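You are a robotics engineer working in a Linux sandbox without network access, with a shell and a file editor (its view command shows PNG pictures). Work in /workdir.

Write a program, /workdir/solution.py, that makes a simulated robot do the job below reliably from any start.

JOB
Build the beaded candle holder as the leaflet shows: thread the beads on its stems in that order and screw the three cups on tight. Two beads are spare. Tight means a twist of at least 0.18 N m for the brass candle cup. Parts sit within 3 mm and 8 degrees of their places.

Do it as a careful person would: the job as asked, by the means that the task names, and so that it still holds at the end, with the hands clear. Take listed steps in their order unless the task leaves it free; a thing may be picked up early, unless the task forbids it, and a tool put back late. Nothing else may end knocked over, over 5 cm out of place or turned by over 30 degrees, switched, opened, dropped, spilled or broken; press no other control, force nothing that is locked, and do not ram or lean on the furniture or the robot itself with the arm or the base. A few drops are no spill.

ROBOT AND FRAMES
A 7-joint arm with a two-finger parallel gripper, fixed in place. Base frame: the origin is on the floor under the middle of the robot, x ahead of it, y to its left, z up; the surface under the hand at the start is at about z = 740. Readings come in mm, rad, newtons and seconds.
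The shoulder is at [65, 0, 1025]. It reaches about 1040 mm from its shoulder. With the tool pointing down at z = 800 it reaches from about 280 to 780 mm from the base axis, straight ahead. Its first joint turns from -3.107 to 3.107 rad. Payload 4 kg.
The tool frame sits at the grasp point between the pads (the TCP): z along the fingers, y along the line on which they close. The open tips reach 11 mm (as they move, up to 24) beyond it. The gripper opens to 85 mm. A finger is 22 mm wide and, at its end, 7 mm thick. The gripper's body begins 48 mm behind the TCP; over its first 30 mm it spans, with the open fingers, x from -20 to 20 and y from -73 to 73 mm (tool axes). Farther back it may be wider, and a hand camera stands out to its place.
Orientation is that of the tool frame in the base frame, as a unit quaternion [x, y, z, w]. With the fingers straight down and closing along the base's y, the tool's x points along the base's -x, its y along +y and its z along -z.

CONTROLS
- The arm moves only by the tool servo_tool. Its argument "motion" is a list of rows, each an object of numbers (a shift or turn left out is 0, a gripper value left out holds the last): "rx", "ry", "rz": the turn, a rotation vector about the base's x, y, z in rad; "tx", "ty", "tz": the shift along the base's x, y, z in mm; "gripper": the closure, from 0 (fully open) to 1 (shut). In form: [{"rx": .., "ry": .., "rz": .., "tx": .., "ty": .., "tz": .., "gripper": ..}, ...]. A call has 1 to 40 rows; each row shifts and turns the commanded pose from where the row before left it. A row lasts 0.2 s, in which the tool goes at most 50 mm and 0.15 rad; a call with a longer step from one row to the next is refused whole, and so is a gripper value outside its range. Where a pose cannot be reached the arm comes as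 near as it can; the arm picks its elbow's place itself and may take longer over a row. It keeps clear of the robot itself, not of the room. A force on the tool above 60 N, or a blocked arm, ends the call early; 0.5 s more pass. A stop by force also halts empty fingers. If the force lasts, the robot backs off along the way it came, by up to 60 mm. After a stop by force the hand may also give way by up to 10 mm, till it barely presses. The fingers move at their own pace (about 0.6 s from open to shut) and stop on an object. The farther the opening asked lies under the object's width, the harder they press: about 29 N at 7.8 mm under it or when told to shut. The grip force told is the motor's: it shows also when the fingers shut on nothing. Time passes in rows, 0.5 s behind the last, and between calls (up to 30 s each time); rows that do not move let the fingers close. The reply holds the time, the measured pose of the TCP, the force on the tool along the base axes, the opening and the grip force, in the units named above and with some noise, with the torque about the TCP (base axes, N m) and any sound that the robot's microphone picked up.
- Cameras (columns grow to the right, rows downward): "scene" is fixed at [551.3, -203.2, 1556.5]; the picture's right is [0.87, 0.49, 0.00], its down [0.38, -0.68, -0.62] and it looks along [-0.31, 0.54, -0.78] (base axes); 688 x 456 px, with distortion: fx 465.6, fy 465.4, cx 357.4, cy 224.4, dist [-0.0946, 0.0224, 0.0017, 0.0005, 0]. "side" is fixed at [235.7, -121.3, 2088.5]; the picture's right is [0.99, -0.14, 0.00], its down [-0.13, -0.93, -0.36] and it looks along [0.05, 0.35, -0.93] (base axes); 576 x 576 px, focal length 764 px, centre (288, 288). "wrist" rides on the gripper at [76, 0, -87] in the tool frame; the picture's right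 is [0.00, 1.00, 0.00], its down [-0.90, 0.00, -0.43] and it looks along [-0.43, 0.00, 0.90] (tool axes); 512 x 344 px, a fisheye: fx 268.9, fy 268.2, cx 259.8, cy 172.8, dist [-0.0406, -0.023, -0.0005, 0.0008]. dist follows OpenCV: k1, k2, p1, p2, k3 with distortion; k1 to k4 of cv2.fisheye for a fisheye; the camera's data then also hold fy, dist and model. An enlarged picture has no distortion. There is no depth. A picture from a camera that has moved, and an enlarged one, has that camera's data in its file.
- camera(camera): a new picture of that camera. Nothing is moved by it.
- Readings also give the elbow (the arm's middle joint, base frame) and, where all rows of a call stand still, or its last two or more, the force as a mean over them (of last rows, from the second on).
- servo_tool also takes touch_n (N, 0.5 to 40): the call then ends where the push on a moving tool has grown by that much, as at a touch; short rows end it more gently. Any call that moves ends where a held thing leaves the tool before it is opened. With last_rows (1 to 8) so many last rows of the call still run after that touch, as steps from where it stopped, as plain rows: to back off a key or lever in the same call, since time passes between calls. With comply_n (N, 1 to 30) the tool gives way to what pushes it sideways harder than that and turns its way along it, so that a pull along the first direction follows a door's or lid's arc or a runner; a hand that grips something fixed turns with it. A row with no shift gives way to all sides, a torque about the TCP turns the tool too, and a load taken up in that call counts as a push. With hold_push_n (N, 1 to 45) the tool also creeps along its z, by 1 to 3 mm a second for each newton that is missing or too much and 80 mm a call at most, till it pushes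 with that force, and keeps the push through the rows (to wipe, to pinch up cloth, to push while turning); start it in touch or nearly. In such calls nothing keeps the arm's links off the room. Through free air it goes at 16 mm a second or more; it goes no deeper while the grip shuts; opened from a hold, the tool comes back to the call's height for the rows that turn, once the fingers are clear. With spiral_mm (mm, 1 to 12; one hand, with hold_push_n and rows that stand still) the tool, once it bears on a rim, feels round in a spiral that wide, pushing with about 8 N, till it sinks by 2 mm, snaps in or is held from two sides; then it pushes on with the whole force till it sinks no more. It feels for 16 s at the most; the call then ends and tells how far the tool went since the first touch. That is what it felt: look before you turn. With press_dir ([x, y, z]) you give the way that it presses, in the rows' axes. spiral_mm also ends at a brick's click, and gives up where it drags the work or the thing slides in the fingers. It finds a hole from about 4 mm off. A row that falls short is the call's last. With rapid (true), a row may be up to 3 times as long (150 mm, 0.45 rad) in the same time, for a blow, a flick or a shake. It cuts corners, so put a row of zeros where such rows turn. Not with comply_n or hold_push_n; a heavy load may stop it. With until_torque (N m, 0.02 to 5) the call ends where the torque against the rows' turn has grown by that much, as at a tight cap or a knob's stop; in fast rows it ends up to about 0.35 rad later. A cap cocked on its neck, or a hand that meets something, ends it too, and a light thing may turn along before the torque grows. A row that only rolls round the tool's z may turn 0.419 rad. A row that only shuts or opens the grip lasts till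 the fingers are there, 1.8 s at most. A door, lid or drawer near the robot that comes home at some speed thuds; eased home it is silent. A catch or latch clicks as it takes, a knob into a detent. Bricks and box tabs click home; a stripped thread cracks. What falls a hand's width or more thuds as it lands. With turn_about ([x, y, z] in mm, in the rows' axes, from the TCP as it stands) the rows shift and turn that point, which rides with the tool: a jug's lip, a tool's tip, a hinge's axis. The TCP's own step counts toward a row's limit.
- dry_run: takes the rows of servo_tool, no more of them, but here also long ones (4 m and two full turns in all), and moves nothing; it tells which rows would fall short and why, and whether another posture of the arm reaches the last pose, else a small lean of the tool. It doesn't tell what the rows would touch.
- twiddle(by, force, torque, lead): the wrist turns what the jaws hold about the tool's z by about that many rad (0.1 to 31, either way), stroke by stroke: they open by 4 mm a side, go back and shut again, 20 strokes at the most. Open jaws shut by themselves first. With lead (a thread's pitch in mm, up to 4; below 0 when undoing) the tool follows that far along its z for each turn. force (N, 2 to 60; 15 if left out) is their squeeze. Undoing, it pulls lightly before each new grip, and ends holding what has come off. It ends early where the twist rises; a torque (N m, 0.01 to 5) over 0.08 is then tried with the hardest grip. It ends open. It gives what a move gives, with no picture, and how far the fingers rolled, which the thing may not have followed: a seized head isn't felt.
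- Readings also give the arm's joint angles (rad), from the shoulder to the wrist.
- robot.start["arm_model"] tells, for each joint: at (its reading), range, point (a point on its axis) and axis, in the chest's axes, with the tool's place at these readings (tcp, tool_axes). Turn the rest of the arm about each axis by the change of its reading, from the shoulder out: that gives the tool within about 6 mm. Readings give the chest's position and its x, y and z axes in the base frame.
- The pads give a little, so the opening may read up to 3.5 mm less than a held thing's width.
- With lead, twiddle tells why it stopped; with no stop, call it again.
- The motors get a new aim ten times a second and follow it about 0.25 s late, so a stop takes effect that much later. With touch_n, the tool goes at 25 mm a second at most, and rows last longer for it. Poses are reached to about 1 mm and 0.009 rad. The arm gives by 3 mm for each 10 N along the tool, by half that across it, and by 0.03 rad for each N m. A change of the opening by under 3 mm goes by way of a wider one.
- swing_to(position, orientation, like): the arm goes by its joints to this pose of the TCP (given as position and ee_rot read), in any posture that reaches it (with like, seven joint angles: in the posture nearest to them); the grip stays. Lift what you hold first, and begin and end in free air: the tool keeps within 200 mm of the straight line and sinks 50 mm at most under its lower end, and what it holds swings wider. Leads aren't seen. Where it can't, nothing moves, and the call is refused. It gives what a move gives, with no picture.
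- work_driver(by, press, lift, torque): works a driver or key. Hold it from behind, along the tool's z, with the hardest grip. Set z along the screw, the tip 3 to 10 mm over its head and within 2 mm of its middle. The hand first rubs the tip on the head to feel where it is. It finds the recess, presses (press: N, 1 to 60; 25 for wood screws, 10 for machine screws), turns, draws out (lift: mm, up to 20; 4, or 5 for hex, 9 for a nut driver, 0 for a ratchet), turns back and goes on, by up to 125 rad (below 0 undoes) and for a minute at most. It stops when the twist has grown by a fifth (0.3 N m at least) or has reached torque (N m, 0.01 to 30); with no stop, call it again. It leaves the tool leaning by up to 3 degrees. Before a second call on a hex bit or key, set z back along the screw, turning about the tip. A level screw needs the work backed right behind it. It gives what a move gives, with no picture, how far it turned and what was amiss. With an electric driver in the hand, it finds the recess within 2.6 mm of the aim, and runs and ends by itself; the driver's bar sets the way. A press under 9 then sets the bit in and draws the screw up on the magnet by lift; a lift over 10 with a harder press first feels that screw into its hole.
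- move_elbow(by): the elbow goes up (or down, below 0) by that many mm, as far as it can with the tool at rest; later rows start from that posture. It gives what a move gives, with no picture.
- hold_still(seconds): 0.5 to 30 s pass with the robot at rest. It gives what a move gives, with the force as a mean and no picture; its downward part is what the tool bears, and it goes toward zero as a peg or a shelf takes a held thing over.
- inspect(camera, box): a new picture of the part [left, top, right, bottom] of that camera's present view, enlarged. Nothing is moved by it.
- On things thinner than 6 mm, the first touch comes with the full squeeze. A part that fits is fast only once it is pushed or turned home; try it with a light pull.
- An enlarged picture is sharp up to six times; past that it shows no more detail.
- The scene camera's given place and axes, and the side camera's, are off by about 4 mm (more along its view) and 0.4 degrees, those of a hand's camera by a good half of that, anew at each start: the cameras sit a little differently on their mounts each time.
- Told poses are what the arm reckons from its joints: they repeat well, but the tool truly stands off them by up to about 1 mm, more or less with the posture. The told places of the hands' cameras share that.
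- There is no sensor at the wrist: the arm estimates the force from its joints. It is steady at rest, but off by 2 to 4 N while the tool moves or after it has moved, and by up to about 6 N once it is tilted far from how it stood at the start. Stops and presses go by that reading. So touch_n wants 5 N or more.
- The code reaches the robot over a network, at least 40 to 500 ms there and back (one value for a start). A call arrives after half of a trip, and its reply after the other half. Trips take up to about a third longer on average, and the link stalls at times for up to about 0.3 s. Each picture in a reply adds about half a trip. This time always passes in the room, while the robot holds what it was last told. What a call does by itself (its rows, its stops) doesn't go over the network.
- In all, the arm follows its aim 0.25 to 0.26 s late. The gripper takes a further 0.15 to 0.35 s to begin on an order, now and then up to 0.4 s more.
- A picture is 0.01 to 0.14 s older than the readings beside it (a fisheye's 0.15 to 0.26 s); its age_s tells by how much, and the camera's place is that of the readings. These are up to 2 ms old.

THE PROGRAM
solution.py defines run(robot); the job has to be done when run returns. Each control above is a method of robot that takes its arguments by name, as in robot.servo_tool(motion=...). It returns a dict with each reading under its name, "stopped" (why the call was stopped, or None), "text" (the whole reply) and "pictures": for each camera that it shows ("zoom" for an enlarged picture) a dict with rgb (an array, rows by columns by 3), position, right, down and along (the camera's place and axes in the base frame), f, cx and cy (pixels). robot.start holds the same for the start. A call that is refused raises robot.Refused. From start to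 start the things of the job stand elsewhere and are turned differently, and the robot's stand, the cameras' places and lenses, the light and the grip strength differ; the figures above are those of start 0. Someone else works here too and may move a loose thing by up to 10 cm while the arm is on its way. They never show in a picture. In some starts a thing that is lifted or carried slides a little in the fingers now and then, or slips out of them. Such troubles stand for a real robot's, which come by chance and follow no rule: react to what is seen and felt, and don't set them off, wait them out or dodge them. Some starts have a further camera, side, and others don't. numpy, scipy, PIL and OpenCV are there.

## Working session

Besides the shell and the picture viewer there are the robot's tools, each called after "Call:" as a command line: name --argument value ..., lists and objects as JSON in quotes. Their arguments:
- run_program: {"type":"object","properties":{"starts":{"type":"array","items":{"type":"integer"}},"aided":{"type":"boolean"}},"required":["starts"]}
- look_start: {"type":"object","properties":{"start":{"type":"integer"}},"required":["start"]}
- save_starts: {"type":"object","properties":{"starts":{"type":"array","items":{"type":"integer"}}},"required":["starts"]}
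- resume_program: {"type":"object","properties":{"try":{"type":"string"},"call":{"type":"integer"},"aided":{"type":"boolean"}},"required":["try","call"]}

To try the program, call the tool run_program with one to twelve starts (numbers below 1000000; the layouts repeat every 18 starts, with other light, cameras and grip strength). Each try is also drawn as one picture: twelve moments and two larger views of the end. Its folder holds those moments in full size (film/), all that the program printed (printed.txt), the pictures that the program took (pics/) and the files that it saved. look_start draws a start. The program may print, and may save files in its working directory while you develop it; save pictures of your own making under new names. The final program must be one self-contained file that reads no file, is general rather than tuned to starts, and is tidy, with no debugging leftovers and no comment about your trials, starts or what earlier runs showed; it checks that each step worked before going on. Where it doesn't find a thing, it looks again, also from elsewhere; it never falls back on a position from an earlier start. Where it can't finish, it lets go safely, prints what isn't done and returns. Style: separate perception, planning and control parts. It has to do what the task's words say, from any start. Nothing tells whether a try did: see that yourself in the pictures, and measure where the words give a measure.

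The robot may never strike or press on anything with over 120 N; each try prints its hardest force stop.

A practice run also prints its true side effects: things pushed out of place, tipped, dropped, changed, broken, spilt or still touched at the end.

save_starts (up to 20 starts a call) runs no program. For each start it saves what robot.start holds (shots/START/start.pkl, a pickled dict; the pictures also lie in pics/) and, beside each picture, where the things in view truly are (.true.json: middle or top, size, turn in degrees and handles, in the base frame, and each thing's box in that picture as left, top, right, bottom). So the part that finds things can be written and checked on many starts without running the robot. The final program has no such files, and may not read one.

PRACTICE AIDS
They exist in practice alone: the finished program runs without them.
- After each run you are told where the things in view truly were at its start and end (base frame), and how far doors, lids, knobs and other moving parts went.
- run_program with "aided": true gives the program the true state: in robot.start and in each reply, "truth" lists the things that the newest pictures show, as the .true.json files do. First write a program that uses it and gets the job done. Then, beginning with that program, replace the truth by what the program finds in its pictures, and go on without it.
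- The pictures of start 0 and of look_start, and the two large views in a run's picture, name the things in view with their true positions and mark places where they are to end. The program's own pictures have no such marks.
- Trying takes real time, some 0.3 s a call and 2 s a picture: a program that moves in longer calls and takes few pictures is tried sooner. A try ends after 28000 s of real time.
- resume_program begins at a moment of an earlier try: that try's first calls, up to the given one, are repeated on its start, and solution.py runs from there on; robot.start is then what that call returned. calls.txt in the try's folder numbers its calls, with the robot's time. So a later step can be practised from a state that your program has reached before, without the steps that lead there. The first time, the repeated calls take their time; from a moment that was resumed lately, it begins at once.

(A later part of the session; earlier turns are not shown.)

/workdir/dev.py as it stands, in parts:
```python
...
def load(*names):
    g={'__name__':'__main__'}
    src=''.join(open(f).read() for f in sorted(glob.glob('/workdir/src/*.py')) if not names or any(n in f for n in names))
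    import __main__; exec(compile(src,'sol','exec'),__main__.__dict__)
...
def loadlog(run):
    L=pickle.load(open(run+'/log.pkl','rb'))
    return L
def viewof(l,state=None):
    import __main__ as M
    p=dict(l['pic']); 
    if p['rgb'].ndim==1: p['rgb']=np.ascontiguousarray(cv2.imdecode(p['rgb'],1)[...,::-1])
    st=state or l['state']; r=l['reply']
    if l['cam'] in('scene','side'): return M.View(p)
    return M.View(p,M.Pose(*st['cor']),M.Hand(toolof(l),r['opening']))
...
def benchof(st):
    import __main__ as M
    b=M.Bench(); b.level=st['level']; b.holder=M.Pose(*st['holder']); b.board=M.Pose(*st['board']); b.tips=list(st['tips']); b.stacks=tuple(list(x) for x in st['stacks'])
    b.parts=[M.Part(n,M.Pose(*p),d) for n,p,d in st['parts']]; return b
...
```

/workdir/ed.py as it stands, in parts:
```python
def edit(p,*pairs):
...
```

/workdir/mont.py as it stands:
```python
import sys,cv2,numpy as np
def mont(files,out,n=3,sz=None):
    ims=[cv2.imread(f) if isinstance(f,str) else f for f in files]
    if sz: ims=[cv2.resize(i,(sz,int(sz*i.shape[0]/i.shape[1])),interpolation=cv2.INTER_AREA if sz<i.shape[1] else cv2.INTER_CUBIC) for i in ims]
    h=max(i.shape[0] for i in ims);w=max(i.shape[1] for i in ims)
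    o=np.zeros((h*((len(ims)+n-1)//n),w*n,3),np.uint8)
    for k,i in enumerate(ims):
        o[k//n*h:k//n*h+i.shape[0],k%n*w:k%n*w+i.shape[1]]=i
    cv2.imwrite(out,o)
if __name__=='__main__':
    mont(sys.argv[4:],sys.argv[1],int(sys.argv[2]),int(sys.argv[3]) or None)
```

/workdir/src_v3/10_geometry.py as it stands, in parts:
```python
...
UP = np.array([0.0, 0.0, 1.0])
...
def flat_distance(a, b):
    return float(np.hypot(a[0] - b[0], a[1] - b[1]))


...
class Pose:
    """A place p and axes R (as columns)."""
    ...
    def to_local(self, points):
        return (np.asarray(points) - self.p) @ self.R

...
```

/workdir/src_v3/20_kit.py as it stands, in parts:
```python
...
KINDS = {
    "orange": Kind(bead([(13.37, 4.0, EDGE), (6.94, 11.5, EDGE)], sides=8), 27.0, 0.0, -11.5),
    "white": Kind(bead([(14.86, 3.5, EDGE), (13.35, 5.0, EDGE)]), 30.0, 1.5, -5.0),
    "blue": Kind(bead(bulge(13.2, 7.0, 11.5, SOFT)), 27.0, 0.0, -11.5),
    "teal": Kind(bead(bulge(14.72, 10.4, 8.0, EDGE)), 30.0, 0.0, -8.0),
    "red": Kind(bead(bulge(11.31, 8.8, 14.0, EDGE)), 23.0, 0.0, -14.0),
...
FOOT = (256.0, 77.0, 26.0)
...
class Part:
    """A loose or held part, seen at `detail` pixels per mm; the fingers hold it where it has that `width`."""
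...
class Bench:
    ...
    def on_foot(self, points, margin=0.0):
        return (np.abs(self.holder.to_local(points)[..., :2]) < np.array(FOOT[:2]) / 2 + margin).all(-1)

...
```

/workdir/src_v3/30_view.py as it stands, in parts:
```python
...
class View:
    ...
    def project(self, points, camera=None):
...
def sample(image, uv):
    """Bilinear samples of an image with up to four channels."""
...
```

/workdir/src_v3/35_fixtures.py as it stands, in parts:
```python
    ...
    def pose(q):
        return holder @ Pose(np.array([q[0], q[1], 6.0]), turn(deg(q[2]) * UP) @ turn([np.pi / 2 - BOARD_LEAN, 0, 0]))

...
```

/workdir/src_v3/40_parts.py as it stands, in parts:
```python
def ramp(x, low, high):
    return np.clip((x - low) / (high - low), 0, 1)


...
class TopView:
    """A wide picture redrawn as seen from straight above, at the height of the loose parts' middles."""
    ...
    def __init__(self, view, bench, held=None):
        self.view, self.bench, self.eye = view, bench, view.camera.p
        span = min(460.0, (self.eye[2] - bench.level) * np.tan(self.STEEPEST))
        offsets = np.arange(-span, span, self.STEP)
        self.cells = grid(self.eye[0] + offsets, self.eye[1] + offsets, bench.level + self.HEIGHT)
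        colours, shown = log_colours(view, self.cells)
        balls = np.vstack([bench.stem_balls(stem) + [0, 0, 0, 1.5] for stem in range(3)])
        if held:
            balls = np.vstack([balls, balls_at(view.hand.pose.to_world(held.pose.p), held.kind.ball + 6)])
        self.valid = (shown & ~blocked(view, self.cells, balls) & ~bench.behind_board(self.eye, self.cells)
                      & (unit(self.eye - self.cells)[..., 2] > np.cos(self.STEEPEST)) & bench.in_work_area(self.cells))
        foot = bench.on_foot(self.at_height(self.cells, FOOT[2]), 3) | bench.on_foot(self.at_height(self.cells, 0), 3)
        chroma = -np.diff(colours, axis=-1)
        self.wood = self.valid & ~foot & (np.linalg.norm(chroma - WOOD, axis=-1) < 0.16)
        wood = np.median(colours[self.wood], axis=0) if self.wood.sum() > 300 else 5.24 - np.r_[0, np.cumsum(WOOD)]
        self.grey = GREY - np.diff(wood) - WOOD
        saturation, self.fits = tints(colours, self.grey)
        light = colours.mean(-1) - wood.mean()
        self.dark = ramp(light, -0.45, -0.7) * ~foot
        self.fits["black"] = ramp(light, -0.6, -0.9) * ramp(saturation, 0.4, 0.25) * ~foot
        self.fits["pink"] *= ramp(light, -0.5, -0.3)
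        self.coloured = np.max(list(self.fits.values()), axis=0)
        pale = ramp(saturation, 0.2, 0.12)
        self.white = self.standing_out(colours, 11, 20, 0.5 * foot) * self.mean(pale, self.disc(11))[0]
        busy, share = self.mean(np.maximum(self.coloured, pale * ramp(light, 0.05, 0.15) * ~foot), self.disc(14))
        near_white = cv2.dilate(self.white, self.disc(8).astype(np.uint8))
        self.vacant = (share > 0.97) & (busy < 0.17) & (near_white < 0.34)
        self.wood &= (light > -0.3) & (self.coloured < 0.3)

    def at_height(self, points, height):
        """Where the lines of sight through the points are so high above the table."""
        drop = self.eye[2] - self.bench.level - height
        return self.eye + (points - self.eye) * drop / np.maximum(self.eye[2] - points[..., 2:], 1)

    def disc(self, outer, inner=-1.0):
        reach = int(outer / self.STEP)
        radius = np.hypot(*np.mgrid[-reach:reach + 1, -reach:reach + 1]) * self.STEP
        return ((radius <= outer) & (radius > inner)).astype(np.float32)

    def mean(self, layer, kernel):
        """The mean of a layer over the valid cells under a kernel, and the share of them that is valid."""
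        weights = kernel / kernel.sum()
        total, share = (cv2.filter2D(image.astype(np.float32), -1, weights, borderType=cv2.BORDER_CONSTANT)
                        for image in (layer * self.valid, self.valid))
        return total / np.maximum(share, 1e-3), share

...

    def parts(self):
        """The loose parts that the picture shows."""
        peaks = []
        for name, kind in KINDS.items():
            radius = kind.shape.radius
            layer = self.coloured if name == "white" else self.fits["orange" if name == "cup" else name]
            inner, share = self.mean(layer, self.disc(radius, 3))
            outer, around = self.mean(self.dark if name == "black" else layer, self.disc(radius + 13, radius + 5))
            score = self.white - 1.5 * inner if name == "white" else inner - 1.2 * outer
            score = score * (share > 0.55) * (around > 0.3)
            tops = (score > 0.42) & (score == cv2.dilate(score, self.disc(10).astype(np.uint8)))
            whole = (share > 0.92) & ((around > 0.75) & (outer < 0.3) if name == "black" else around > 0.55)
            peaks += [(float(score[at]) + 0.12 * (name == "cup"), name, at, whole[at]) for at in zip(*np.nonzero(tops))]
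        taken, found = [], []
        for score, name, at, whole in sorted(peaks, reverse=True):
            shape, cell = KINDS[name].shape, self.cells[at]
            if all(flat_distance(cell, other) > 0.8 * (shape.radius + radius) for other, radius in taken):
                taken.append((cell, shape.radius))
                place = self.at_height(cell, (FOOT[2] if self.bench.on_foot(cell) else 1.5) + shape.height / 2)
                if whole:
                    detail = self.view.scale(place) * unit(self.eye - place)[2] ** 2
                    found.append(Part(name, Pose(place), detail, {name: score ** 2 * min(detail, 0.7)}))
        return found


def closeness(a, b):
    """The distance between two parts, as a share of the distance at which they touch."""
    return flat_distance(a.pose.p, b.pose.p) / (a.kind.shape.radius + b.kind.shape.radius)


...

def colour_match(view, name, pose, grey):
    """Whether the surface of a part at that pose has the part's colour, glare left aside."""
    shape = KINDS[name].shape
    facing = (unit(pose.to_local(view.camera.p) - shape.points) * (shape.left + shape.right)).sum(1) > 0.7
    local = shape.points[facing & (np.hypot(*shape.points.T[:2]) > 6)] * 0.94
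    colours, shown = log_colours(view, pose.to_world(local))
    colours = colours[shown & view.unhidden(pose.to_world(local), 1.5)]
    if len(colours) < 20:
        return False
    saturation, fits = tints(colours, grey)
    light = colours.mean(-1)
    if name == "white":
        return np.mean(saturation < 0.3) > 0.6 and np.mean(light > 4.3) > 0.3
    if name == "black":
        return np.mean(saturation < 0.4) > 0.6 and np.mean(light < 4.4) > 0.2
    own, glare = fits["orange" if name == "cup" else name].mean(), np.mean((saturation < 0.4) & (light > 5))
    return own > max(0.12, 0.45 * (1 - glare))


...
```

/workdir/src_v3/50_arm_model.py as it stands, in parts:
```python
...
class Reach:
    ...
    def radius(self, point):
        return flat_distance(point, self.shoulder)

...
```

```bash
cd /workdir && python3 - <<'E'
from ed import edit
edit('src/40_parts.py',
("""        busy, share = self.mean(np.maximum(self.coloured, pale * ramp(light, 0.05, 0.15) * ~foot), self.disc(14))
""","""        self.blue, self.dull = cv2.GaussianBlur(colours[..., 2], (0, 0), 0.7), ramp(saturation, 0.35, 0.2)
        self.foot = foot
        busy, share = self.mean(np.maximum(self.coloured, pale * ramp(light, 0.05, 0.15)), self.disc(14))
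"""),
("""                place = self.at_height(cell, (FOOT[2] if self.bench.on_foot(cell) else 1.5) + shape.height / 2)
                if whole:
""","""                place = self.resting_place(cell, shape)
                if whole:
"""),
("""    def parts(self):
""","""    def resting_place(self, cell, shape):
        return self.at_height(cell, (FOOT[2] if self.bench.on_foot(cell) else 1.5) + shape.height / 2)

    def patches(self, name):
        \"\"\"Places with some of a part's colour, and how much: all that shows of one that is half hidden or on edge.\"\"\"
        if name in ("white", "black"):
            way = cv2.MORPH_TOPHAT if name == "white" else cv2.MORPH_BLACKHAT
            layer = ramp(cv2.morphologyEx(self.blue, way, self.disc(20).astype(np.uint8)), 0.15, 0.35) * self.dull
        else:
            layer = self.fits["orange" if name == "cup" else name]
        score = cv2.GaussianBlur(np.prod(self.mean(layer, self.disc(10)), axis=0), (0, 0), 2)
        tops = (score > 0.25) & (score == cv2.dilate(score, self.disc(20).astype(np.uint8)))
        return [(self.resting_place(self.cells[at], KINDS[name].shape), score[at]) for at in zip(*np.nonzero(tops))]

    def parts(self):
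"""),
("""def colour_match(view""","""def suspects(name, tops, bench):
    \"\"\"Parts of that kind that several top views hint at apart from the known ones, the likeliest first.\"\"\"
    patches = [patch for top in tops for patch in top.patches(name)]
    backed = [(sum(score for other, score in patches if flat_distance(place, other) < 12), place) for place, _ in patches]
    taken = [part for part in bench.parts if part.votes[part.name] > 0.5]
    for backing, place in sorted(backed, key=lambda entry: -entry[0]):
        suspect = Part(name, Pose(place), 0.1, {name: 0.1})
        if backing > 0.5 and all(closeness(suspect, part) > 0.8 for part in taken):
            taken.append(suspect)
            print('   suspect',name,place,'%.2f'%backing)
            yield suspect


def colour_match(view"""))
E
cat > t53.py <<'E'
from dev import *; load()
C={18:('white',[263,545,771]),19:('teal',[357,374,753]),21:('white',[573,472,781]),20:('white',[516,198,745]),23:('white',[312,521,781]),25:('orange',[393,520,779])}
for s,(name,p) in C.items():
    run=f'runs/048_start{s}'; L=loadlog(run); p=np.array(p,float)
    W=[l for l in L if l['cam']=='wrist'][-24:]
    for grp in (W[:10],W[10:]):
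        b=benchof(grp[-1]['state']); b.parts=[q for q in b.parts if flat_distance(q.pose.p,p)>20]
        for q in b.parts: q.votes={q.name:1}
        tops=[TopView(viewof(l),b) for l in grp]
        print(s,name,p)
        for nm in (name,'black') if s in(18,21) else (name,):
            for k,q in zip(range(6),suspects(nm,tops,b)): print('       d',round(flat_distance(q.pose.p,p)),b.holder.to_local(q.pose.p).round())
E
time python3 t53.py | paste - - | head -100
```

```text
18 white [263. 545. 771.]	   suspect white [255.57 538.64 771.  ] 2.76
       d 10 [-51.  -9.  31.]	   suspect white [257.2 479.3 746.5] 2.17
       d 66 [ -8. -50.   6.]	   suspect white [ 96.69 572.12 746.5 ] 1.30
       d 169 [-187.  -97.    6.]	   suspect white [389.73 454.01 771.  ] 0.97
       d 156 [104.  26.  31.]	   suspect white [264.53 584.81 771.  ] 0.89
       d 40 [-77.  30.  31.]	   suspect white [317.25 529.3  771.  ] 0.86
       d 56 [-1. 28. 31.]	   suspect black [270.11 569.04 776.  ] 1.69
       d 25 [-62.  23.  36.]	   suspect black [242.71 537.08 776.  ] 1.58
       d 22 [-59. -19.  36.]	   suspect black [360.1  504.06 776.  ] 1.13
       d 105 [47. 41. 36.]	   suspect black [200.13 607.5  776.  ] 1.03
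       d 89 [-139.    1.   36.]	   suspect black [194.97 698.14 751.5 ] 0.98
       d 168 [-207.   61.   12.]	   suspect black [250.54 514.63 776.  ] 0.91
       d 33 [-38. -29.  36.]	18 white [263. 545. 771.]
   suspect white [264.45 542.16 771.  ] 4.56	       d 3 [-47.   0.  31.]
   suspect white [266.53 748.91 746.5 ] 2.64	       d 204 [-192.  148.    6.]
   suspect white [378.45 470.52 771.  ] 1.80	       d 137 [84. 30. 31.]
   suspect white [258.08 589.75 771.  ] 1.75	       d 45 [-85.  29.  31.]
   suspect white [211.31 715.27 746.5 ] 1.73	       d 178 [-207.   85.    6.]
   suspect white [324.87 525.95 771.  ] 1.70	       d 65 [ 7. 31. 31.]
   suspect black [281.2  566.39 776.  ] 3.27	       d 28 [-52.  29.  36.]
   suspect black [241.44 525.38 776.  ] 2.75	       d 29 [-52. -28.  36.]
   suspect black [233.56 605.15 776.  ] 2.44	       d 67 [-113.   23.   36.]
   suspect black [284.08 479.03 776.  ] 2.05	       d 69 [ 11. -31.  36.]
   suspect black [321.49 456.73 776.  ] 1.66	       d 106 [ 54. -20.  36.]
   suspect black [335.99 430.83 776.  ] 1.43	       d 136 [ 82. -28.  36.]
19 teal [357. 374. 753.]	   suspect teal [352.22 371.08 749.5 ] 1.38
       d 6 [ 36. -59.  10.]	19 teal [357. 374. 753.]
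   suspect teal [363.55 373.78 749.5 ] 2.76	       d 7 [ 42. -49.  10.]
21 white [573. 472. 781.]	   suspect white [598.98 347.16 771.  ] 1.62
       d 128 [ 3. 29. 31.]	   suspect white [455.95 533.18 746.5 ] 1.62
       d 132 [-183. -114.    6.]	   suspect white [598.98 266.86 771.  ] 1.13
       d 207 [83. 29. 31.]	   suspect white [547.67 490.37 746.5 ] 0.93
       d 31 [-141.  -22.    6.]	   suspect white [599.13 444.25 771.  ] 0.90
       d 38 [-94.  29.  31.]	   suspect white [599.13 238.82 771.  ] 0.87
       d 235 [111.  29.  31.]	   suspect black [537.26 328.75 776.  ] 1.88
       d 148 [ 21. -33.  36.]	   suspect black [528.13 374.38 751.5 ] 1.40
       d 107 [-25. -42.  11.]	   suspect black [542.3  268.23 776.  ] 1.24
       d 206 [ 82. -28.  36.]	   suspect black [542.3  304.33 776.  ] 1.04
       d 170 [ 46. -28.  36.]	   suspect black [548.31 481.41 776.  ] 0.84
       d 26 [-132.  -21.   36.]	   suspect black [580.74 325.86 776.  ] 0.80
       d 146 [24. 11. 36.]	21 white [573. 472. 781.]
   suspect white [602.68 264.57 771.  ] 3.41	       d 210 [85. 33. 31.]
   suspect white [597.14 323.63 771.  ] 1.90	       d 150 [26. 27. 31.]
   suspect white [466.23 531.47 746.5 ] 1.75	       d 122 [-182. -103.    6.]
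   suspect white [597.27 375.16 771.  ] 1.65	       d 100 [-25.  27.  31.]
   suspect white [565.88 473.01 771.  ] 1.44	       d 7 [-123.   -4.   31.]
   suspect white [598.65 446.47 771.  ] 1.31	       d 36 [-97.  29.  31.]
   suspect black [591.35 459.98 776.  ] 3.25	       d 22 [-110.   22.   36.]
   suspect black [544.4  272.18 776.  ] 2.58	       d 202 [ 78. -26.  36.]
   suspect black [537.58 329.58 776.  ] 2.09	       d 147 [ 20. -32.  36.]
   suspect black [585.76 235.09 776.  ] 1.78	       d 237 [115.  16.  36.]
   suspect black [582.32 299.26 776.  ] 1.06	       d 173 [51. 12. 36.]
   suspect black [570.57 316.64 776.  ] 0.85	       d 155 [33.  1. 36.]
20 white [516. 198. 745.]	   suspect white [516.16 196.03 746.5 ] 2.29
       d 2 [  3. -53.   6.]	   suspect white [600.99 195.16 771.  ] 1.61
       d 85 [ 4. 31. 31.]	   suspect white [302.18 -79.71 746.5 ] 1.24
       d 350 [ 279. -267.    6.]	   suspect white [332.71 385.6  746.5 ] 1.16
       d 262 [-186. -237.    6.]	   suspect white [ 334.75 -140.35  746.5 ] 1.13
       d 384 [ 340. -235.    6.]	   suspect white [593.01 254.94 771.  ] 1.10
       d 96 [-56.  23.  31.]	20 white [516. 198. 745.]
   suspect white [508.85 201.42 746.5 ] 2.89	       d 8 [ -2. -61.   6.]
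   suspect white [608.2   -8.79 746.5 ] 2.31	       d 226 [208.  39.   6.]
   suspect white [565.7  324.64 771.  ] 1.68	       d 136 [-125.   -4.   31.]
   suspect white [597.21 320.45 771.  ] 0.96	       d 147 [-121.   27.   31.]
   suspect white [598.94 176.88 771.  ] 0.92	       d 86 [22. 29. 31.]
   suspect white [599.1  113.66 771.  ] 0.89	       d 118 [85. 30. 31.]
23 white [312. 521. 781.]	   suspect white [347.56 161.08 746.5 ] 1.46
       d 362 [ 181. -211.    6.]	   suspect white [137.95 476.32 746.5 ] 1.31
       d 180 [-190. -137.    6.]	   suspect white [406.73 433.13 771.  ] 0.97
       d 129 [30. 23. 31.]	   suspect white [386.42 462.67 771.  ] 0.91
       d 95 [-5. 29. 31.]	   suspect white [428.03  11.54 746.5 ] 0.87
       d 523 [ 344. -260.    6.]	   suspect white [480.36 -44.4  746.5 ] 0.85
       d 590 [ 420. -262.    6.]	23 white [312. 521. 781.]
   suspect white [341.72 510.99 771.  ] 2.65	       d 31 [-71.  32.  31.]
   suspect white [451.07 399.   771.  ] 2.10	       d 185 [86. 30. 31.]
   suspect white [277.83 523.73 771.  ] 1.76	       d 34 [-125.   -4.   31.]
   suspect white [397.51 454.41 771.  ] 1.64	       d 108 [ 9. 31. 31.]
   suspect white [374.55 726.82 746.5 ] 1.49	       d 215 [-201.  208.    6.]
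   suspect white [431.48  -2.19 746.5 ] 1.40	       d 537 [ 356. -267.    6.]
25 orange [393. 520. 779.]	   suspect orange [389.37 513.7  777.5 ] 0.77
       d 7 [ 12. -32.  38.]	25 orange [393. 520. 779.]
   suspect orange [389.36 514.73 777.5 ] 2.36	       d 6 [ 11. -31.  38.]
real	0m19.646s
user	0m19.433s
sys	0m0.517s
```

```bash
cd /workdir && cat > t54.py <<'E'
from dev import *; load()
from mont import mont
C={18:('white',[263,545,771]),21:('white',[573,472,781]),23:('white',[312,521,781])}
ims=[]
for s,(name,p) in C.items():
    run=f'runs/048_start{s}'; L=loadlog(run); p=np.array(p,float)
    W=[l for l in L if l['cam']=='wrist'][-24:]; k=0
    for l in W:
        b=benchof(l['state']); v=viewof(l)
        if flat_distance(v.camera.p,b.holder.p)>230 or k>=4: continue
        t=TopView(v,b); k+=1
        col,row=np.round((t.at_height(b.holder.p+UP*26,t.HEIGHT)-t.cells[0,0])[:2]/2).astype(int)
        rgb=sample(v.rgb,v.project(t.cells))[...,::-1].copy()
        layer=ramp(cv2.morphologyEx(t.blue,cv2.MORPH_TOPHAT,t.disc(20).astype(np.uint8)),.15,.35)*t.dull*t.valid
        a=rgb.copy(); a[~t.valid]=a[~t.valid]//2+np.uint8([60,0,60]); c=cv2.cvtColor((layer*255).astype(np.uint8),cv2.COLOR_GRAY2BGR)
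        for im in (a,c): ims.append(cv2.resize(cv2.getRectSubPix(im,(180,180),(float(col),float(row))),(360,360)))
mont(ims,'v/a.png',4)
E
python3 t54.py
```

```text
(no output)
```

View /workdir/v/a.png

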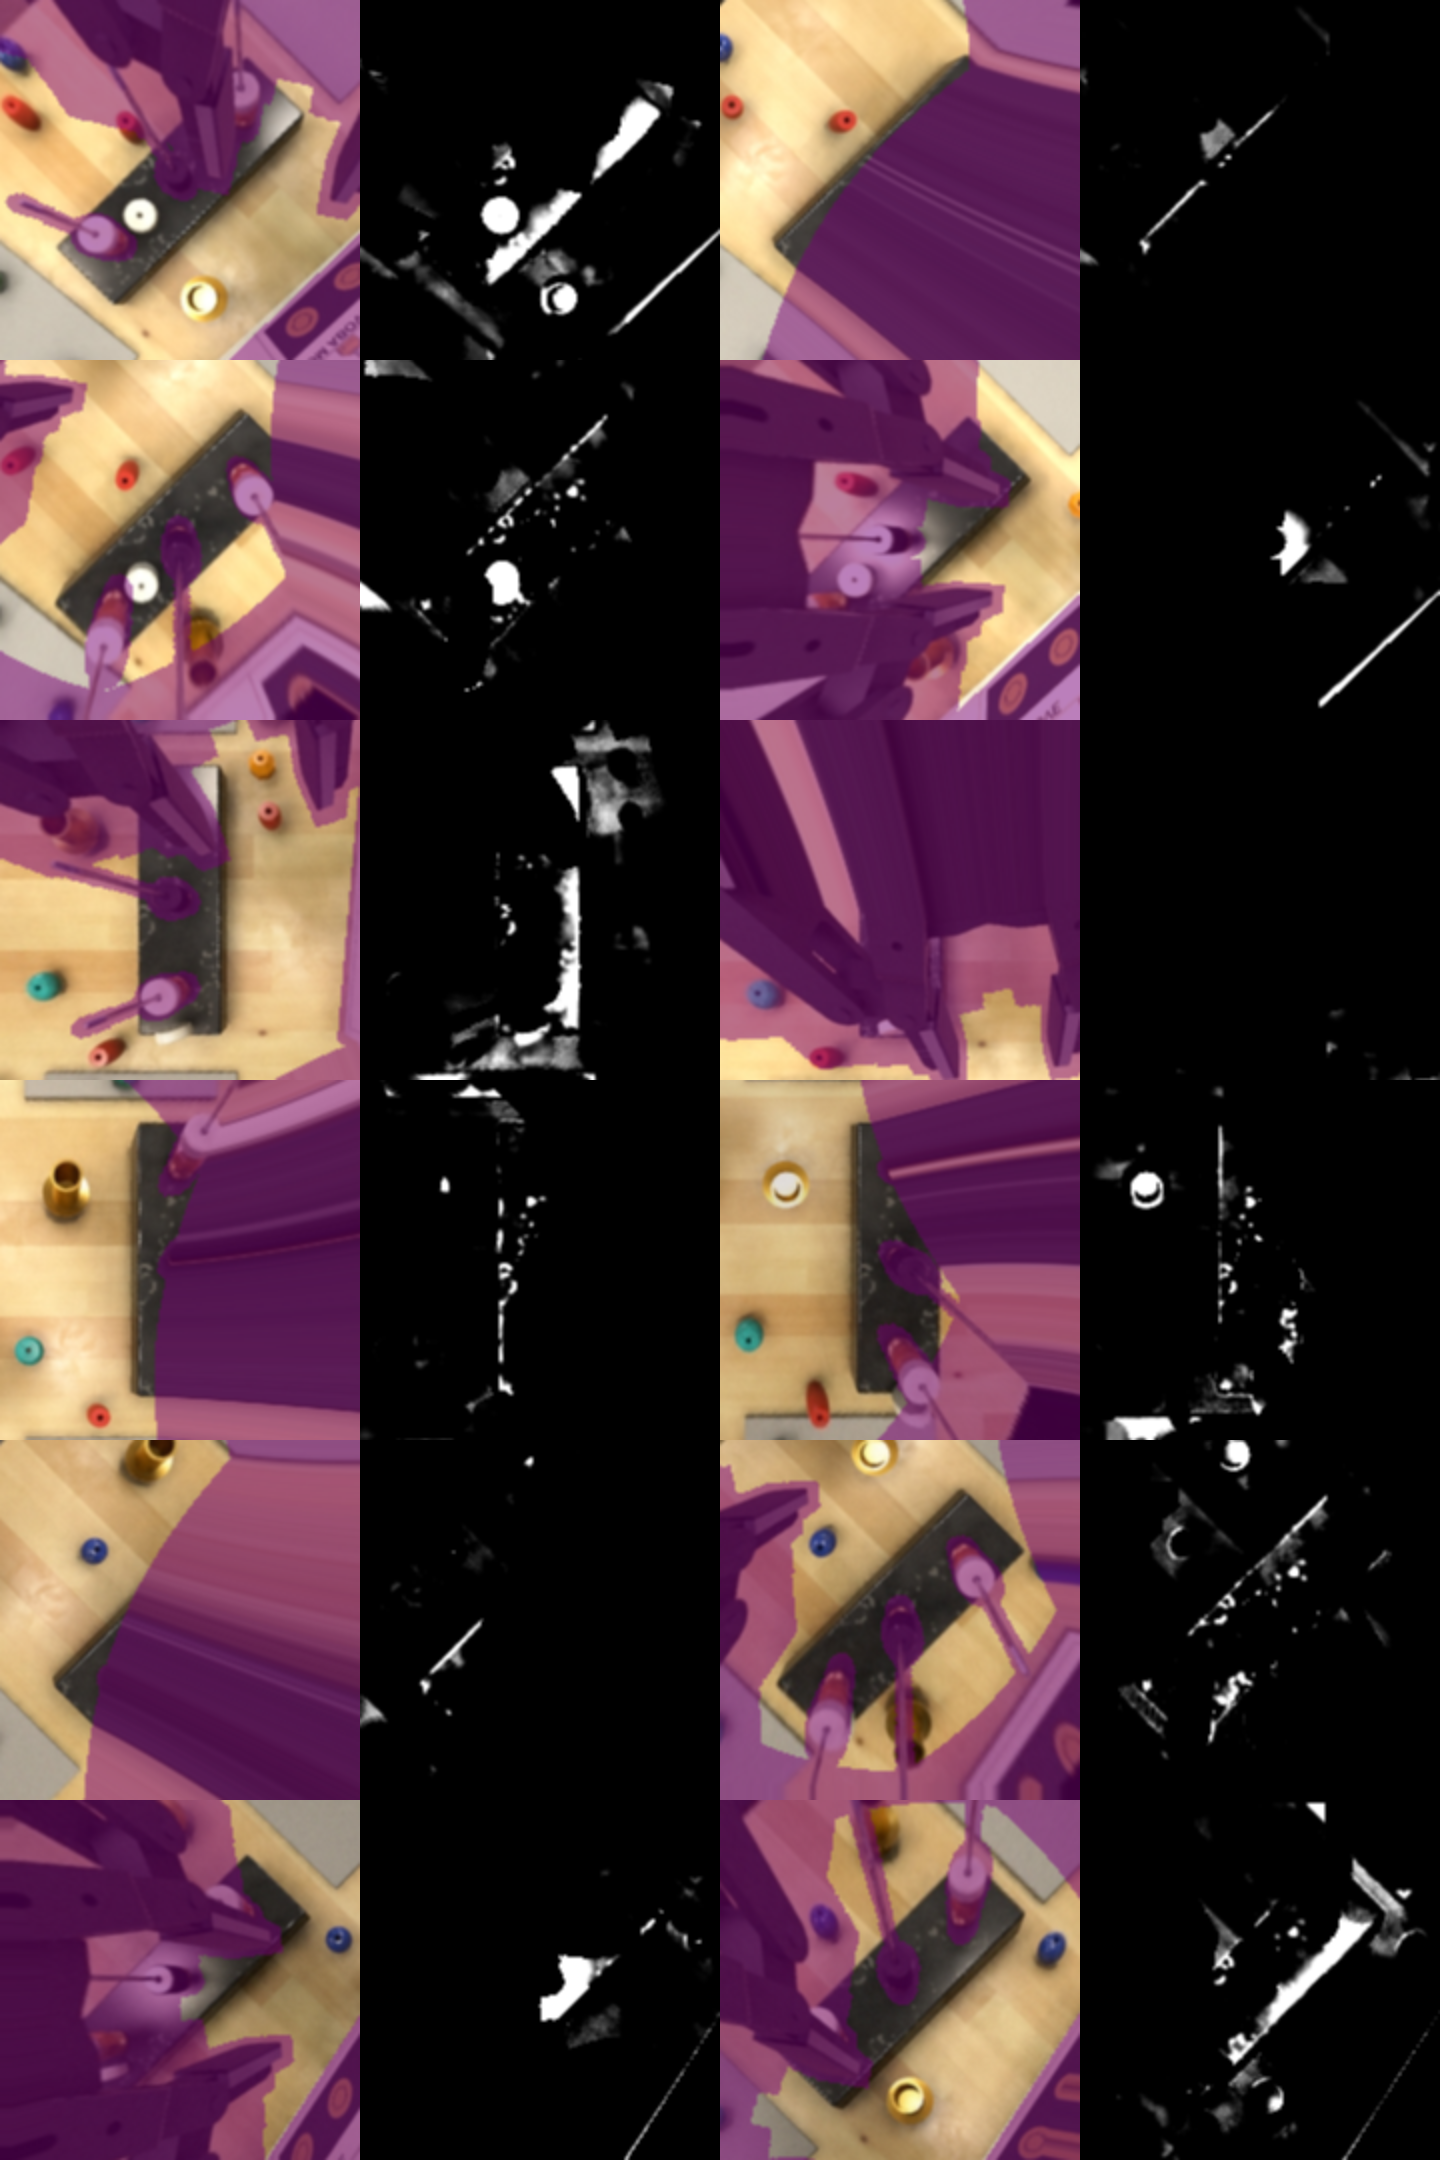

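```bash
cd /workdir && python3 - <<'E'
from ed import edit
edit('src/40_parts.py',
("""        self.blue, self.dull = cv2.GaussianBlur(colours[..., 2], (0, 0), 0.7), ramp(saturation, 0.35, 0.2)
        self.foot = foot
""","""        self.blue, self.dull = colours[..., 2] - wood[2], ramp(saturation, 0.35, 0.2)
"""),
(("    def patches(self, name):","    def parts(self):"),'''    def patches(self, name):
        """How much of a part's colour lies round each cell: all that shows of one that is half hidden or on edge."""
        if name in ("white", "black"):
            sign, disc = 1 if name == "white" else -1, self.disc(20).astype(np.uint8)
            relief = cv2.morphologyEx((sign * self.blue).astype(np.float32), cv2.MORPH_TOPHAT, disc)
            level = ramp(self.blue, -0.1, 0.1) if name == "white" else ramp(self.blue, -0.8, -1.1)
            layer = ramp(relief, 0.15, 0.35) * level * self.dull
        else:
            layer = self.fits["orange" if name == "cup" else name]
        amount, share = self.mean(layer, self.disc(10))
        return cv2.GaussianBlur((amount - 0.2) * share, (0, 0), 1.5)

    def peaks(self, layer, least, radius):
        """The cells where a layer is above a level and highest within a radius."""
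        return zip(*np.nonzero((layer > least) & (layer == cv2.dilate(layer, self.disc(radius).astype(np.uint8)))))

'''),
("""            tops = (score > 0.42) & (score == cv2.dilate(score, self.disc(10).astype(np.uint8)))
""",""),
("for at in zip(*np.nonzero(tops))]\n        taken","for at in self.peaks(score, 0.42, 10)]\n        taken"),
(("    patches = [patch for top","    taken = [part for part"),'''    layers = [(top, top.patches(name)) for top in tops]
    places = [top.resting_place(top.cells[at], KINDS[name].shape)
              for top, layer in layers for at in top.peaks(layer, 0.1, 20)]
    backed = [(sum(top.at(layer, place) for top, layer in layers), place) for place in places]
'''),
("backing > 0.5 and","backing > 0.1 and"))
E
grep -n "def patches" -A32 src/40_parts.py | head -50; time python3 t53.py | grep -v "^ *d " | cut -c1-80 > /tmp/a; python3 t53.py | sed -e 's/   suspect \([a-z]*\) \[.*\] /\1 /' | tr '\n' ' ' | sed -e 's/ \([12][0-9] [a-z]* \[\)/\n\1/g' -e 's/  */ /g'
```

```text
89:    def patches(self, name):
90-        """How much of a part's colour lies round each cell: all that shows of one that is half hidden or on edge."""
91-        if name in ("white", "black"):
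92-            sign, disc = 1 if name == "white" else -1, self.disc(20).astype(np.uint8)
93-            relief = cv2.morphologyEx((sign * self.blue).astype(np.float32), cv2.MORPH_TOPHAT, disc)
94-            level = ramp(self.blue, -0.1, 0.1) if name == "white" else ramp(self.blue, -0.8, -1.1)
95-            layer = ramp(relief, 0.15, 0.35) * level * self.dull
96-        else:
97-            layer = self.fits["orange" if name == "cup" else name]
98-        amount, share = self.mean(layer, self.disc(10))
99-        return cv2.GaussianBlur((amount - 0.2) * share, (0, 0), 1.5)
100-
101-    def peaks(self, layer, least, radius):
102-        """The cells where a layer is above a level and highest within a radius."""
103-        return zip(*np.nonzero((layer > least) & (layer == cv2.dilate(layer, self.disc(radius).astype(np.uint8)))))
104-
105-    def parts(self):
106-        """The loose parts that the picture shows."""
107-        peaks = []
108-        for name, kind in KINDS.items():
109-            radius = kind.shape.radius
110-            layer = self.coloured if name == "white" else self.fits["orange" if name == "cup" else name]
111-            inner, share = self.mean(layer, self.disc(radius, 3))
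112-            outer, around = self.mean(self.dark if name == "black" else layer, self.disc(radius + 13, radius + 5))
113-            score = self.white - 1.5 * inner if name == "white" else inner - 1.2 * outer
114-            score = score * (share > 0.55) * (around > 0.3)
115-            whole = (share > 0.92) & ((around > 0.75) & (outer < 0.3) if name == "black" else around > 0.55)
116-            peaks += [(float(score[at]) + 0.12 * (name == "cup"), name, at, whole[at]) for at in self.peaks(score, 0.42, 10)]
117-        taken, found = [], []
118-        for score, name, at, whole in sorted(peaks, reverse=True):
119-            shape, cell = KINDS[name].shape, self.cells[at]
120-            if all(flat_distance(cell, other) > 0.8 * (shape.radius + radius) for other, radius in taken):
121-                taken.append((cell, shape.radius))
18 white [263. 545. 771.] white 1.96 d 3 [-51. -1. 31.] white 1.04 d 164 [-184. -93. 6.] white 0.59 d 241 [ -12. -237. 6.] white 0.50 d 112 [61. 14. 31.] white 0.48 d 177 [-208. 82. 6.] white 0.48 d 187 [-209. -99. 6.] black 0.88 d 26 [-33. 20. 36.] black 0.82 d 39 [-78. -27. 36.] black 0.73 d 30 [-48. -29. 36.] black 0.57 d 22 [-63. 19. 36.] black 0.56 d 33 [-22. -16. 36.] black 0.44 d 542 [ 425. -259. 12.]
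18 white [263. 545. 771.] white 3.31 d 2 [-49. -0. 31.] white 2.39 d 200 [-185. 149. 6.] white 1.90 d 187 [-162. 151. 6.] white 1.82 d 180 [-211. 83. 6.] white 1.59 d 154 [-35. 155. 6.] white 1.41 d 162 [-120. 147. 6.] black 1.37 d 24 [-52. -23. 36.] black 1.09 d 23 [-28. 6. 36.] black 0.77 d 321 [ 132. -264. 12.] black 0.68 d 443 [ 305. -263. 12.] black 0.60 d 27 [-69. 20. 36.] black 0.50 d 66 [ 10. -25. 36.]
19 teal [357. 374. 753.] teal 0.98 d 3 [ 36. -51. 10.]
19 teal [357. 374. 753.] teal 2.19 d 3 [ 37. -50. 10.]
21 white [573. 472. 781.] white 1.53 d 133 [-183. -116. 6.] white 0.69 d 244 [-366. 9. 6.] white 0.64 d 301 [171. 72. 6.] white 0.53 d 213 [-331. 41. 6.] white 0.40 d 269 [-240. -238. 6.] white 0.36 d 191 [68. 14. 31.] black 0.80 d 138 [ 11. -31. 36.] black 0.65 d 57 [-72. -23. 36.] black 0.58 d 149 [27. 3. 36.] black 0.52 d 61 [-62. 13. 36.] black 0.44 d 646 [ 468. -261. 11.] black 0.39 d 216 [ 93. -20. 36.]
21 white [573. 472. 781.] white 0.97 d 133 [-183. -115. 6.] white 0.90 d 216 [-335. 41. 6.] white 0.65 d 241 [-361. 32. 6.] white 0.63 d 266 [-227. -241. 6.] white 0.55 d 11 [-125. -8. 31.] white 0.52 d 250 [-180. -240. 6.] black 1.83 d 22 [-106. 18. 36.] black 0.67 d 57 [-69. 22. 36.] black 0.33 d 421 [ 199. -268. 11.] black 0.23 d 275 [ -39. -260. 11.] black 0.22 d 157 [ 31. -33. 36.] black 0.19 d 211 [88. 23. 36.]
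20 white [516. 198. 745.] white 1.64 d 7 [ -3. -60. 6.] white 0.80 d 261 [-186. -235. 6.] white 0.68 d 228 [211. 36. 6.] white 0.62 d 373 [-363. 29. 6.] white 0.55 d 131 [103. 29. 31.] white 0.52 d 206 [-189. -133. 6.]
20 white [516. 198. 745.] white 2.27 d 3 [ 1. -56. 6.] white 1.71 d 229 [210. 41. 6.] white 0.68 d 371 [-365. 10. 6.] white 0.52 d 205 [ -45. -253. 6.] white 0.47 d 223 [-205. -139. 6.] white 0.34 d 267 [251. 41. 6.]
23 white [312. 521. 781.] white 1.09 d 182 [-192. -138. 6.] white 0.66 d 366 [ 166. -235. 6.] white 0.56 d 364 [ 181. -214. 6.] white 0.49 d 523 [ 345. -258. 6.] white 0.47 d 268 [-367. 10. 6.] white 0.45 d 93 [-6. 23. 31.]
23 white [312. 521. 781.] white 1.54 d 218 [-201. 210. 6.] white 1.49 d 198 [-168. 204. 6.] white 0.80 d 173 [-106. 190. 6.] white 0.68 d 267 [-366. 16. 6.] white 0.65 d 173 [-185. -132. 6.] white 0.65 d 253 [-351. 40. 6.]
25 orange [393. 520. 779.] orange 0.64 d 7 [ 12. -32. 38.]
25 orange [393. 520. 779.] orange 1.67 d 6 [ 13. -30. 38.] 
real	0m17.446s
user	0m17.302s
sys	0m0.512s
```

```bash
cd /workdir && python3 - <<'E'
from ed import edit
edit('src/40_parts.py',
("ramp(saturation, 0.35, 0.2)\n        busy","ramp(saturation, 0.28, 0.18)\n        busy"),
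("""            level = ramp(self.blue, -0.1, 0.1) if name == "white" else ramp(self.blue, -0.8, -1.1)
            layer = ramp(relief, 0.15, 0.35) * level * self.dull
""","""            level = ramp(self.blue, -0.3, -0.1) if name == "white" else ramp(self.blue, -0.8, -1.1)
            layer = ndimage.grey_opening(ramp(relief, 0.15, 0.3) * level * self.dull, 4)
"""),("(amount - 0.2) * share","(amount - 0.12) * share"))
E
grep -c ndimage src/*; python3 t53.py | sed -e 's/   suspect \([a-z]*\) \[.*\] /\1 /' | tr '\n' ' ' | sed -e 's/ \([12][0-9] [a-z]* \[\)/\n\1/g' -e 's/  */ /g'
```

```text
src/10_geometry.py:1
src/20_kit.py:0
src/25_hand.py:0
src/30_view.py:0
src/35_fixtures.py:0
src/40_parts.py:1
src/50_arm_model.py:0
src/55_planner.py:0
src/70_control.py:0
src/80_job.py:0
18 white [263. 545. 771.] white 2.21 d 1 [-49. 2. 31.] white 1.67 d 164 [-184. -93. 6.] white 1.13 d 185 [-208. -97. 6.] white 1.10 d 177 [-208. 82. 6.] white 0.65 d 111 [60. 15. 31.] white 0.64 d 304 [-348. 63. 6.] black 0.89 d 39 [-78. -27. 36.] black 0.80 d 30 [-50. -29. 36.] black 0.64 d 22 [-32. 14. 36.] black 0.61 d 542 [ 425. -259. 12.] black 0.53 d 35 [-21. -18. 36.] black 0.53 d 24 [-66. 19. 36.]
18 white [263. 545. 771.] white 3.73 d 3 [-47. 0. 31.] white 2.83 d 200 [-185. 149. 6.] white 2.24 d 178 [-209. 81. 6.] white 1.54 d 157 [-20. 155. 6.] white 1.24 d 164 [-109. 154. 6.] white 1.06 d 155 [-178. -85. 6.] black 1.37 d 24 [-52. -23. 36.] black 1.14 d 24 [-27. 7. 36.] black 1.13 d 32 [-24. -16. 36.] black 0.77 d 314 [ 123. -261. 12.] black 0.73 d 442 [ 304. -264. 12.] black 0.67 d 27 [-69. 20. 36.]
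19 teal [357. 374. 753.] teal 1.10 d 4 [ 38. -58. 10.]
19 teal [357. 374. 753.] teal 2.43 d 3 [ 37. -50. 10.]
21 white [573. 472. 781.] white 2.28 d 132 [-185. -113. 6.] white 1.08 d 245 [-366. 31. 6.] white 0.67 d 213 [-331. 41. 6.] white 0.63 d 195 [72. 20. 31.] white 0.60 d 386 [ 191. -223. 6.] white 0.54 d 236 [113. 27. 31.] black 0.72 d 138 [ 11. -31. 36.] black 0.65 d 53 [-82. -31. 36.] black 0.59 d 147 [25. 3. 36.] black 0.56 d 647 [ 470. -259. 11.] black 0.53 d 61 [-62. 13. 36.] black 0.35 d 164 [ 37. -35. 36.]
21 white [573. 472. 781.] white 1.42 d 214 [-333. 41. 6.] white 1.39 d 128 [-185. -109. 6.] white 1.20 d 241 [-361. 32. 6.] white 0.90 d 9 [-123. -6. 31.] white 0.83 d 140 [15. 31. 31.] white 0.66 d 57 [-72. -24. 31.] black 1.69 d 23 [-104. 18. 36.] black 0.74 d 56 [-69. 20. 36.] black 0.36 d 159 [ 33. -33. 36.] black 0.34 d 174 [51. 18. 36.] black 0.32 d 68 [-60. -24. 36.] black 0.28 d 422 [ 201. -268. 11.]
20 white [516. 198. 745.] white 1.76 d 9 [ -5. -60. 6.] white 0.95 d 373 [-363. 31. 6.] white 0.82 d 226 [209. 36. 6.] white 0.75 d 127 [99. 27. 31.] white 0.75 d 208 [-191. -133. 6.] white 0.67 d 346 [-332. 40. 6.]
20 white [516. 198. 745.] white 2.59 d 3 [ 1. -56. 6.] white 2.07 d 227 [208. 41. 6.] white 1.20 d 265 [249. 41. 6.] white 0.89 d 372 [-365. 13. 6.] white 0.83 d 223 [-205. -139. 6.] white 0.78 d 190 [-181. -106. 6.]
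23 white [312. 521. 781.] white 1.31 d 182 [-192. -138. 6.] white 1.08 d 266 [-365. 12. 6.] white 0.71 d 523 [ 344. -260. 6.] white 0.69 d 94 [-5. 27. 31.] white 0.65 d 375 [ 160. -253. 6.] white 0.37 d 295 [195. 29. 6.]
23 white [312. 521. 781.] white 2.39 d 262 [-360. 36. 6.] white 1.94 d 216 [-199. 209. 6.] white 1.81 d 197 [-170. 202. 6.] white 1.42 d 236 [-334. 40. 6.] white 1.06 d 267 [-366. 9. 6.] white 0.99 d 173 [-109. 190. 6.]
25 orange [393. 520. 779.] orange 0.71 d 7 [ 12. -32. 38.]
25 orange [393. 520. 779.] orange 1.89 d 6 [ 13. -30. 38.] 
```

```bash
cd /workdir && python3 - <<'E'
from ed import edit
edit('src/40_parts.py',
(("""            sign, disc = 1 if""","""        else:
            layer = self.fits["""),'''            shade = np.clip(170 + 80 * self.blue if name == "white" else 60 - 80 * self.blue, 0, 255).astype(np.uint8)
            around = np.maximum(cv2.medianBlur(shade, 25), ndimage.grey_opening(shade, footprint=self.disc(20)))
            level = ramp(self.blue, -0.3, -0.1) if name == "white" else ramp(self.blue, -0.8, -1.1)
            layer = ndimage.grey_opening(ramp(shade - around.astype(float), 8, 20) * level * self.dull, 4)
'''))
E
python3 t53.py | sed -e 's/   suspect \([a-z]*\) \[.*\] /\1 /' | tr '\n' ' ' | sed -e 's/ \([12][0-9] [a-z]* \[\)/\n\1/g' -e 's/  */ /g'
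```

```text
18 white [263. 545. 771.] white 2.21 d 1 [-49. 2. 31.] white 0.61 d 129 [77. 22. 31.] white 0.54 d 154 [101. 29. 31.] white 0.53 d 469 [ 342. -256. 6.] white 0.50 d 95 [-65. 95. 6.] white 0.46 d 159 [-10. 155. 6.] black 0.59 d 542 [ 427. -258. 12.] black 0.42 d 415 [ 277. -254. 12.] black 0.38 d 20 [-66. 14. 36.] black 0.27 d 329 [ 135. -271. 12.] black 0.27 d 24 [-56. -22. 36.] black 0.19 d 22 [-35. 17. 36.]
18 white [263. 545. 771.] white 3.15 d 4 [-46. 1. 31.] white 1.21 d 198 [-182. 149. 6.] white 1.15 d 160 [-12. 156. 6.] white 0.88 d 169 [ 17. 156. 6.] white 0.79 d 182 [-152. 152. 6.] white 0.65 d 222 [106. 159. 6.] black 0.68 d 310 [ 120. -258. 12.] black 0.44 d 23 [-68. 16. 36.] black 0.44 d 24 [-52. -23. 36.] black 0.41 d 454 [ 325. -255. 12.] black 0.41 d 317 [-227. -262. 12.] black 0.29 d 260 [ -57. -259. 12.]
19 teal [357. 374. 753.] teal 1.10 d 4 [ 38. -58. 10.]
19 teal [357. 374. 753.] teal 2.43 d 3 [ 37. -50. 10.]
21 white [573. 472. 781.] white 0.61 d 195 [72. 20. 31.] white 0.51 d 235 [111. 29. 31.] white 0.38 d 21 [-104. 12. 31.] white 0.31 d 271 [-240. -240. 6.] white 0.23 d 523 [ 334. -253. 6.] white 0.11 d 345 [198. 131. 6.] black 0.27 d 18 [-110. 16. 36.] black 0.20 d 661 [ 486. -255. 11.]
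21 white [573. 472. 781.] white 0.81 d 4 [-120. 7. 31.] white 0.54 d 127 [ 2. 27. 31.] white 0.27 d 173 [49. 29. 31.] white 0.24 d 247 [-366. 42. 6.] white 0.18 d 143 [21. -6. 31.] white 0.12 d 55 [-74. -24. 31.] black 0.83 d 15 [-108. 9. 36.] black 0.45 d 55 [-69. 17. 36.] black 0.25 d 277 [ -39. -262. 11.] black 0.11 d 66 [-63. -28. 36.]
20 white [516. 198. 745.] white 1.68 d 7 [ -1. -60. 6.] white 0.70 d 128 [99. 29. 31.] white 0.48 d 103 [73. 20. 31.] white 0.18 d 245 [227. 42. 6.] white 0.18 d 372 [ 353. -177. 6.] white 0.17 d 271 [125. 187. 6.]
20 white [516. 198. 745.] white 2.19 d 2 [ 3. -55. 6.] white 0.53 d 205 [ -47. -253. 6.] white 0.43 d 151 [-125. 29. 31.] white 0.36 d 245 [ 146. -252. 6.] white 0.28 d 445 [ 422. -198. 6.] white 0.12 d 562 [ 523. -262. 6.]
23 white [312. 521. 781.] white 0.69 d 523 [ 345. -258. 6.] white 0.59 d 95 [-4. 26. 31.] white 0.53 d 373 [ 155. -254. 6.] white 0.26 d 276 [ -44. -252. 6.]
23 white [312. 521. 781.] white 1.08 d 205 [-181. 205. 6.] white 0.79 d 181 [-130. 197. 6.] white 0.78 d 1 [-100. 19. 31.] white 0.54 d 221 [-207. 211. 6.] white 0.44 d 592 [ 416. -273. 6.] white 0.43 d 178 [ -7. 170. 6.]
25 orange [393. 520. 779.] orange 0.71 d 7 [ 12. -32. 38.]
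25 orange [393. 520. 779.] orange 1.89 d 6 [ 13. -30. 38.] 
```

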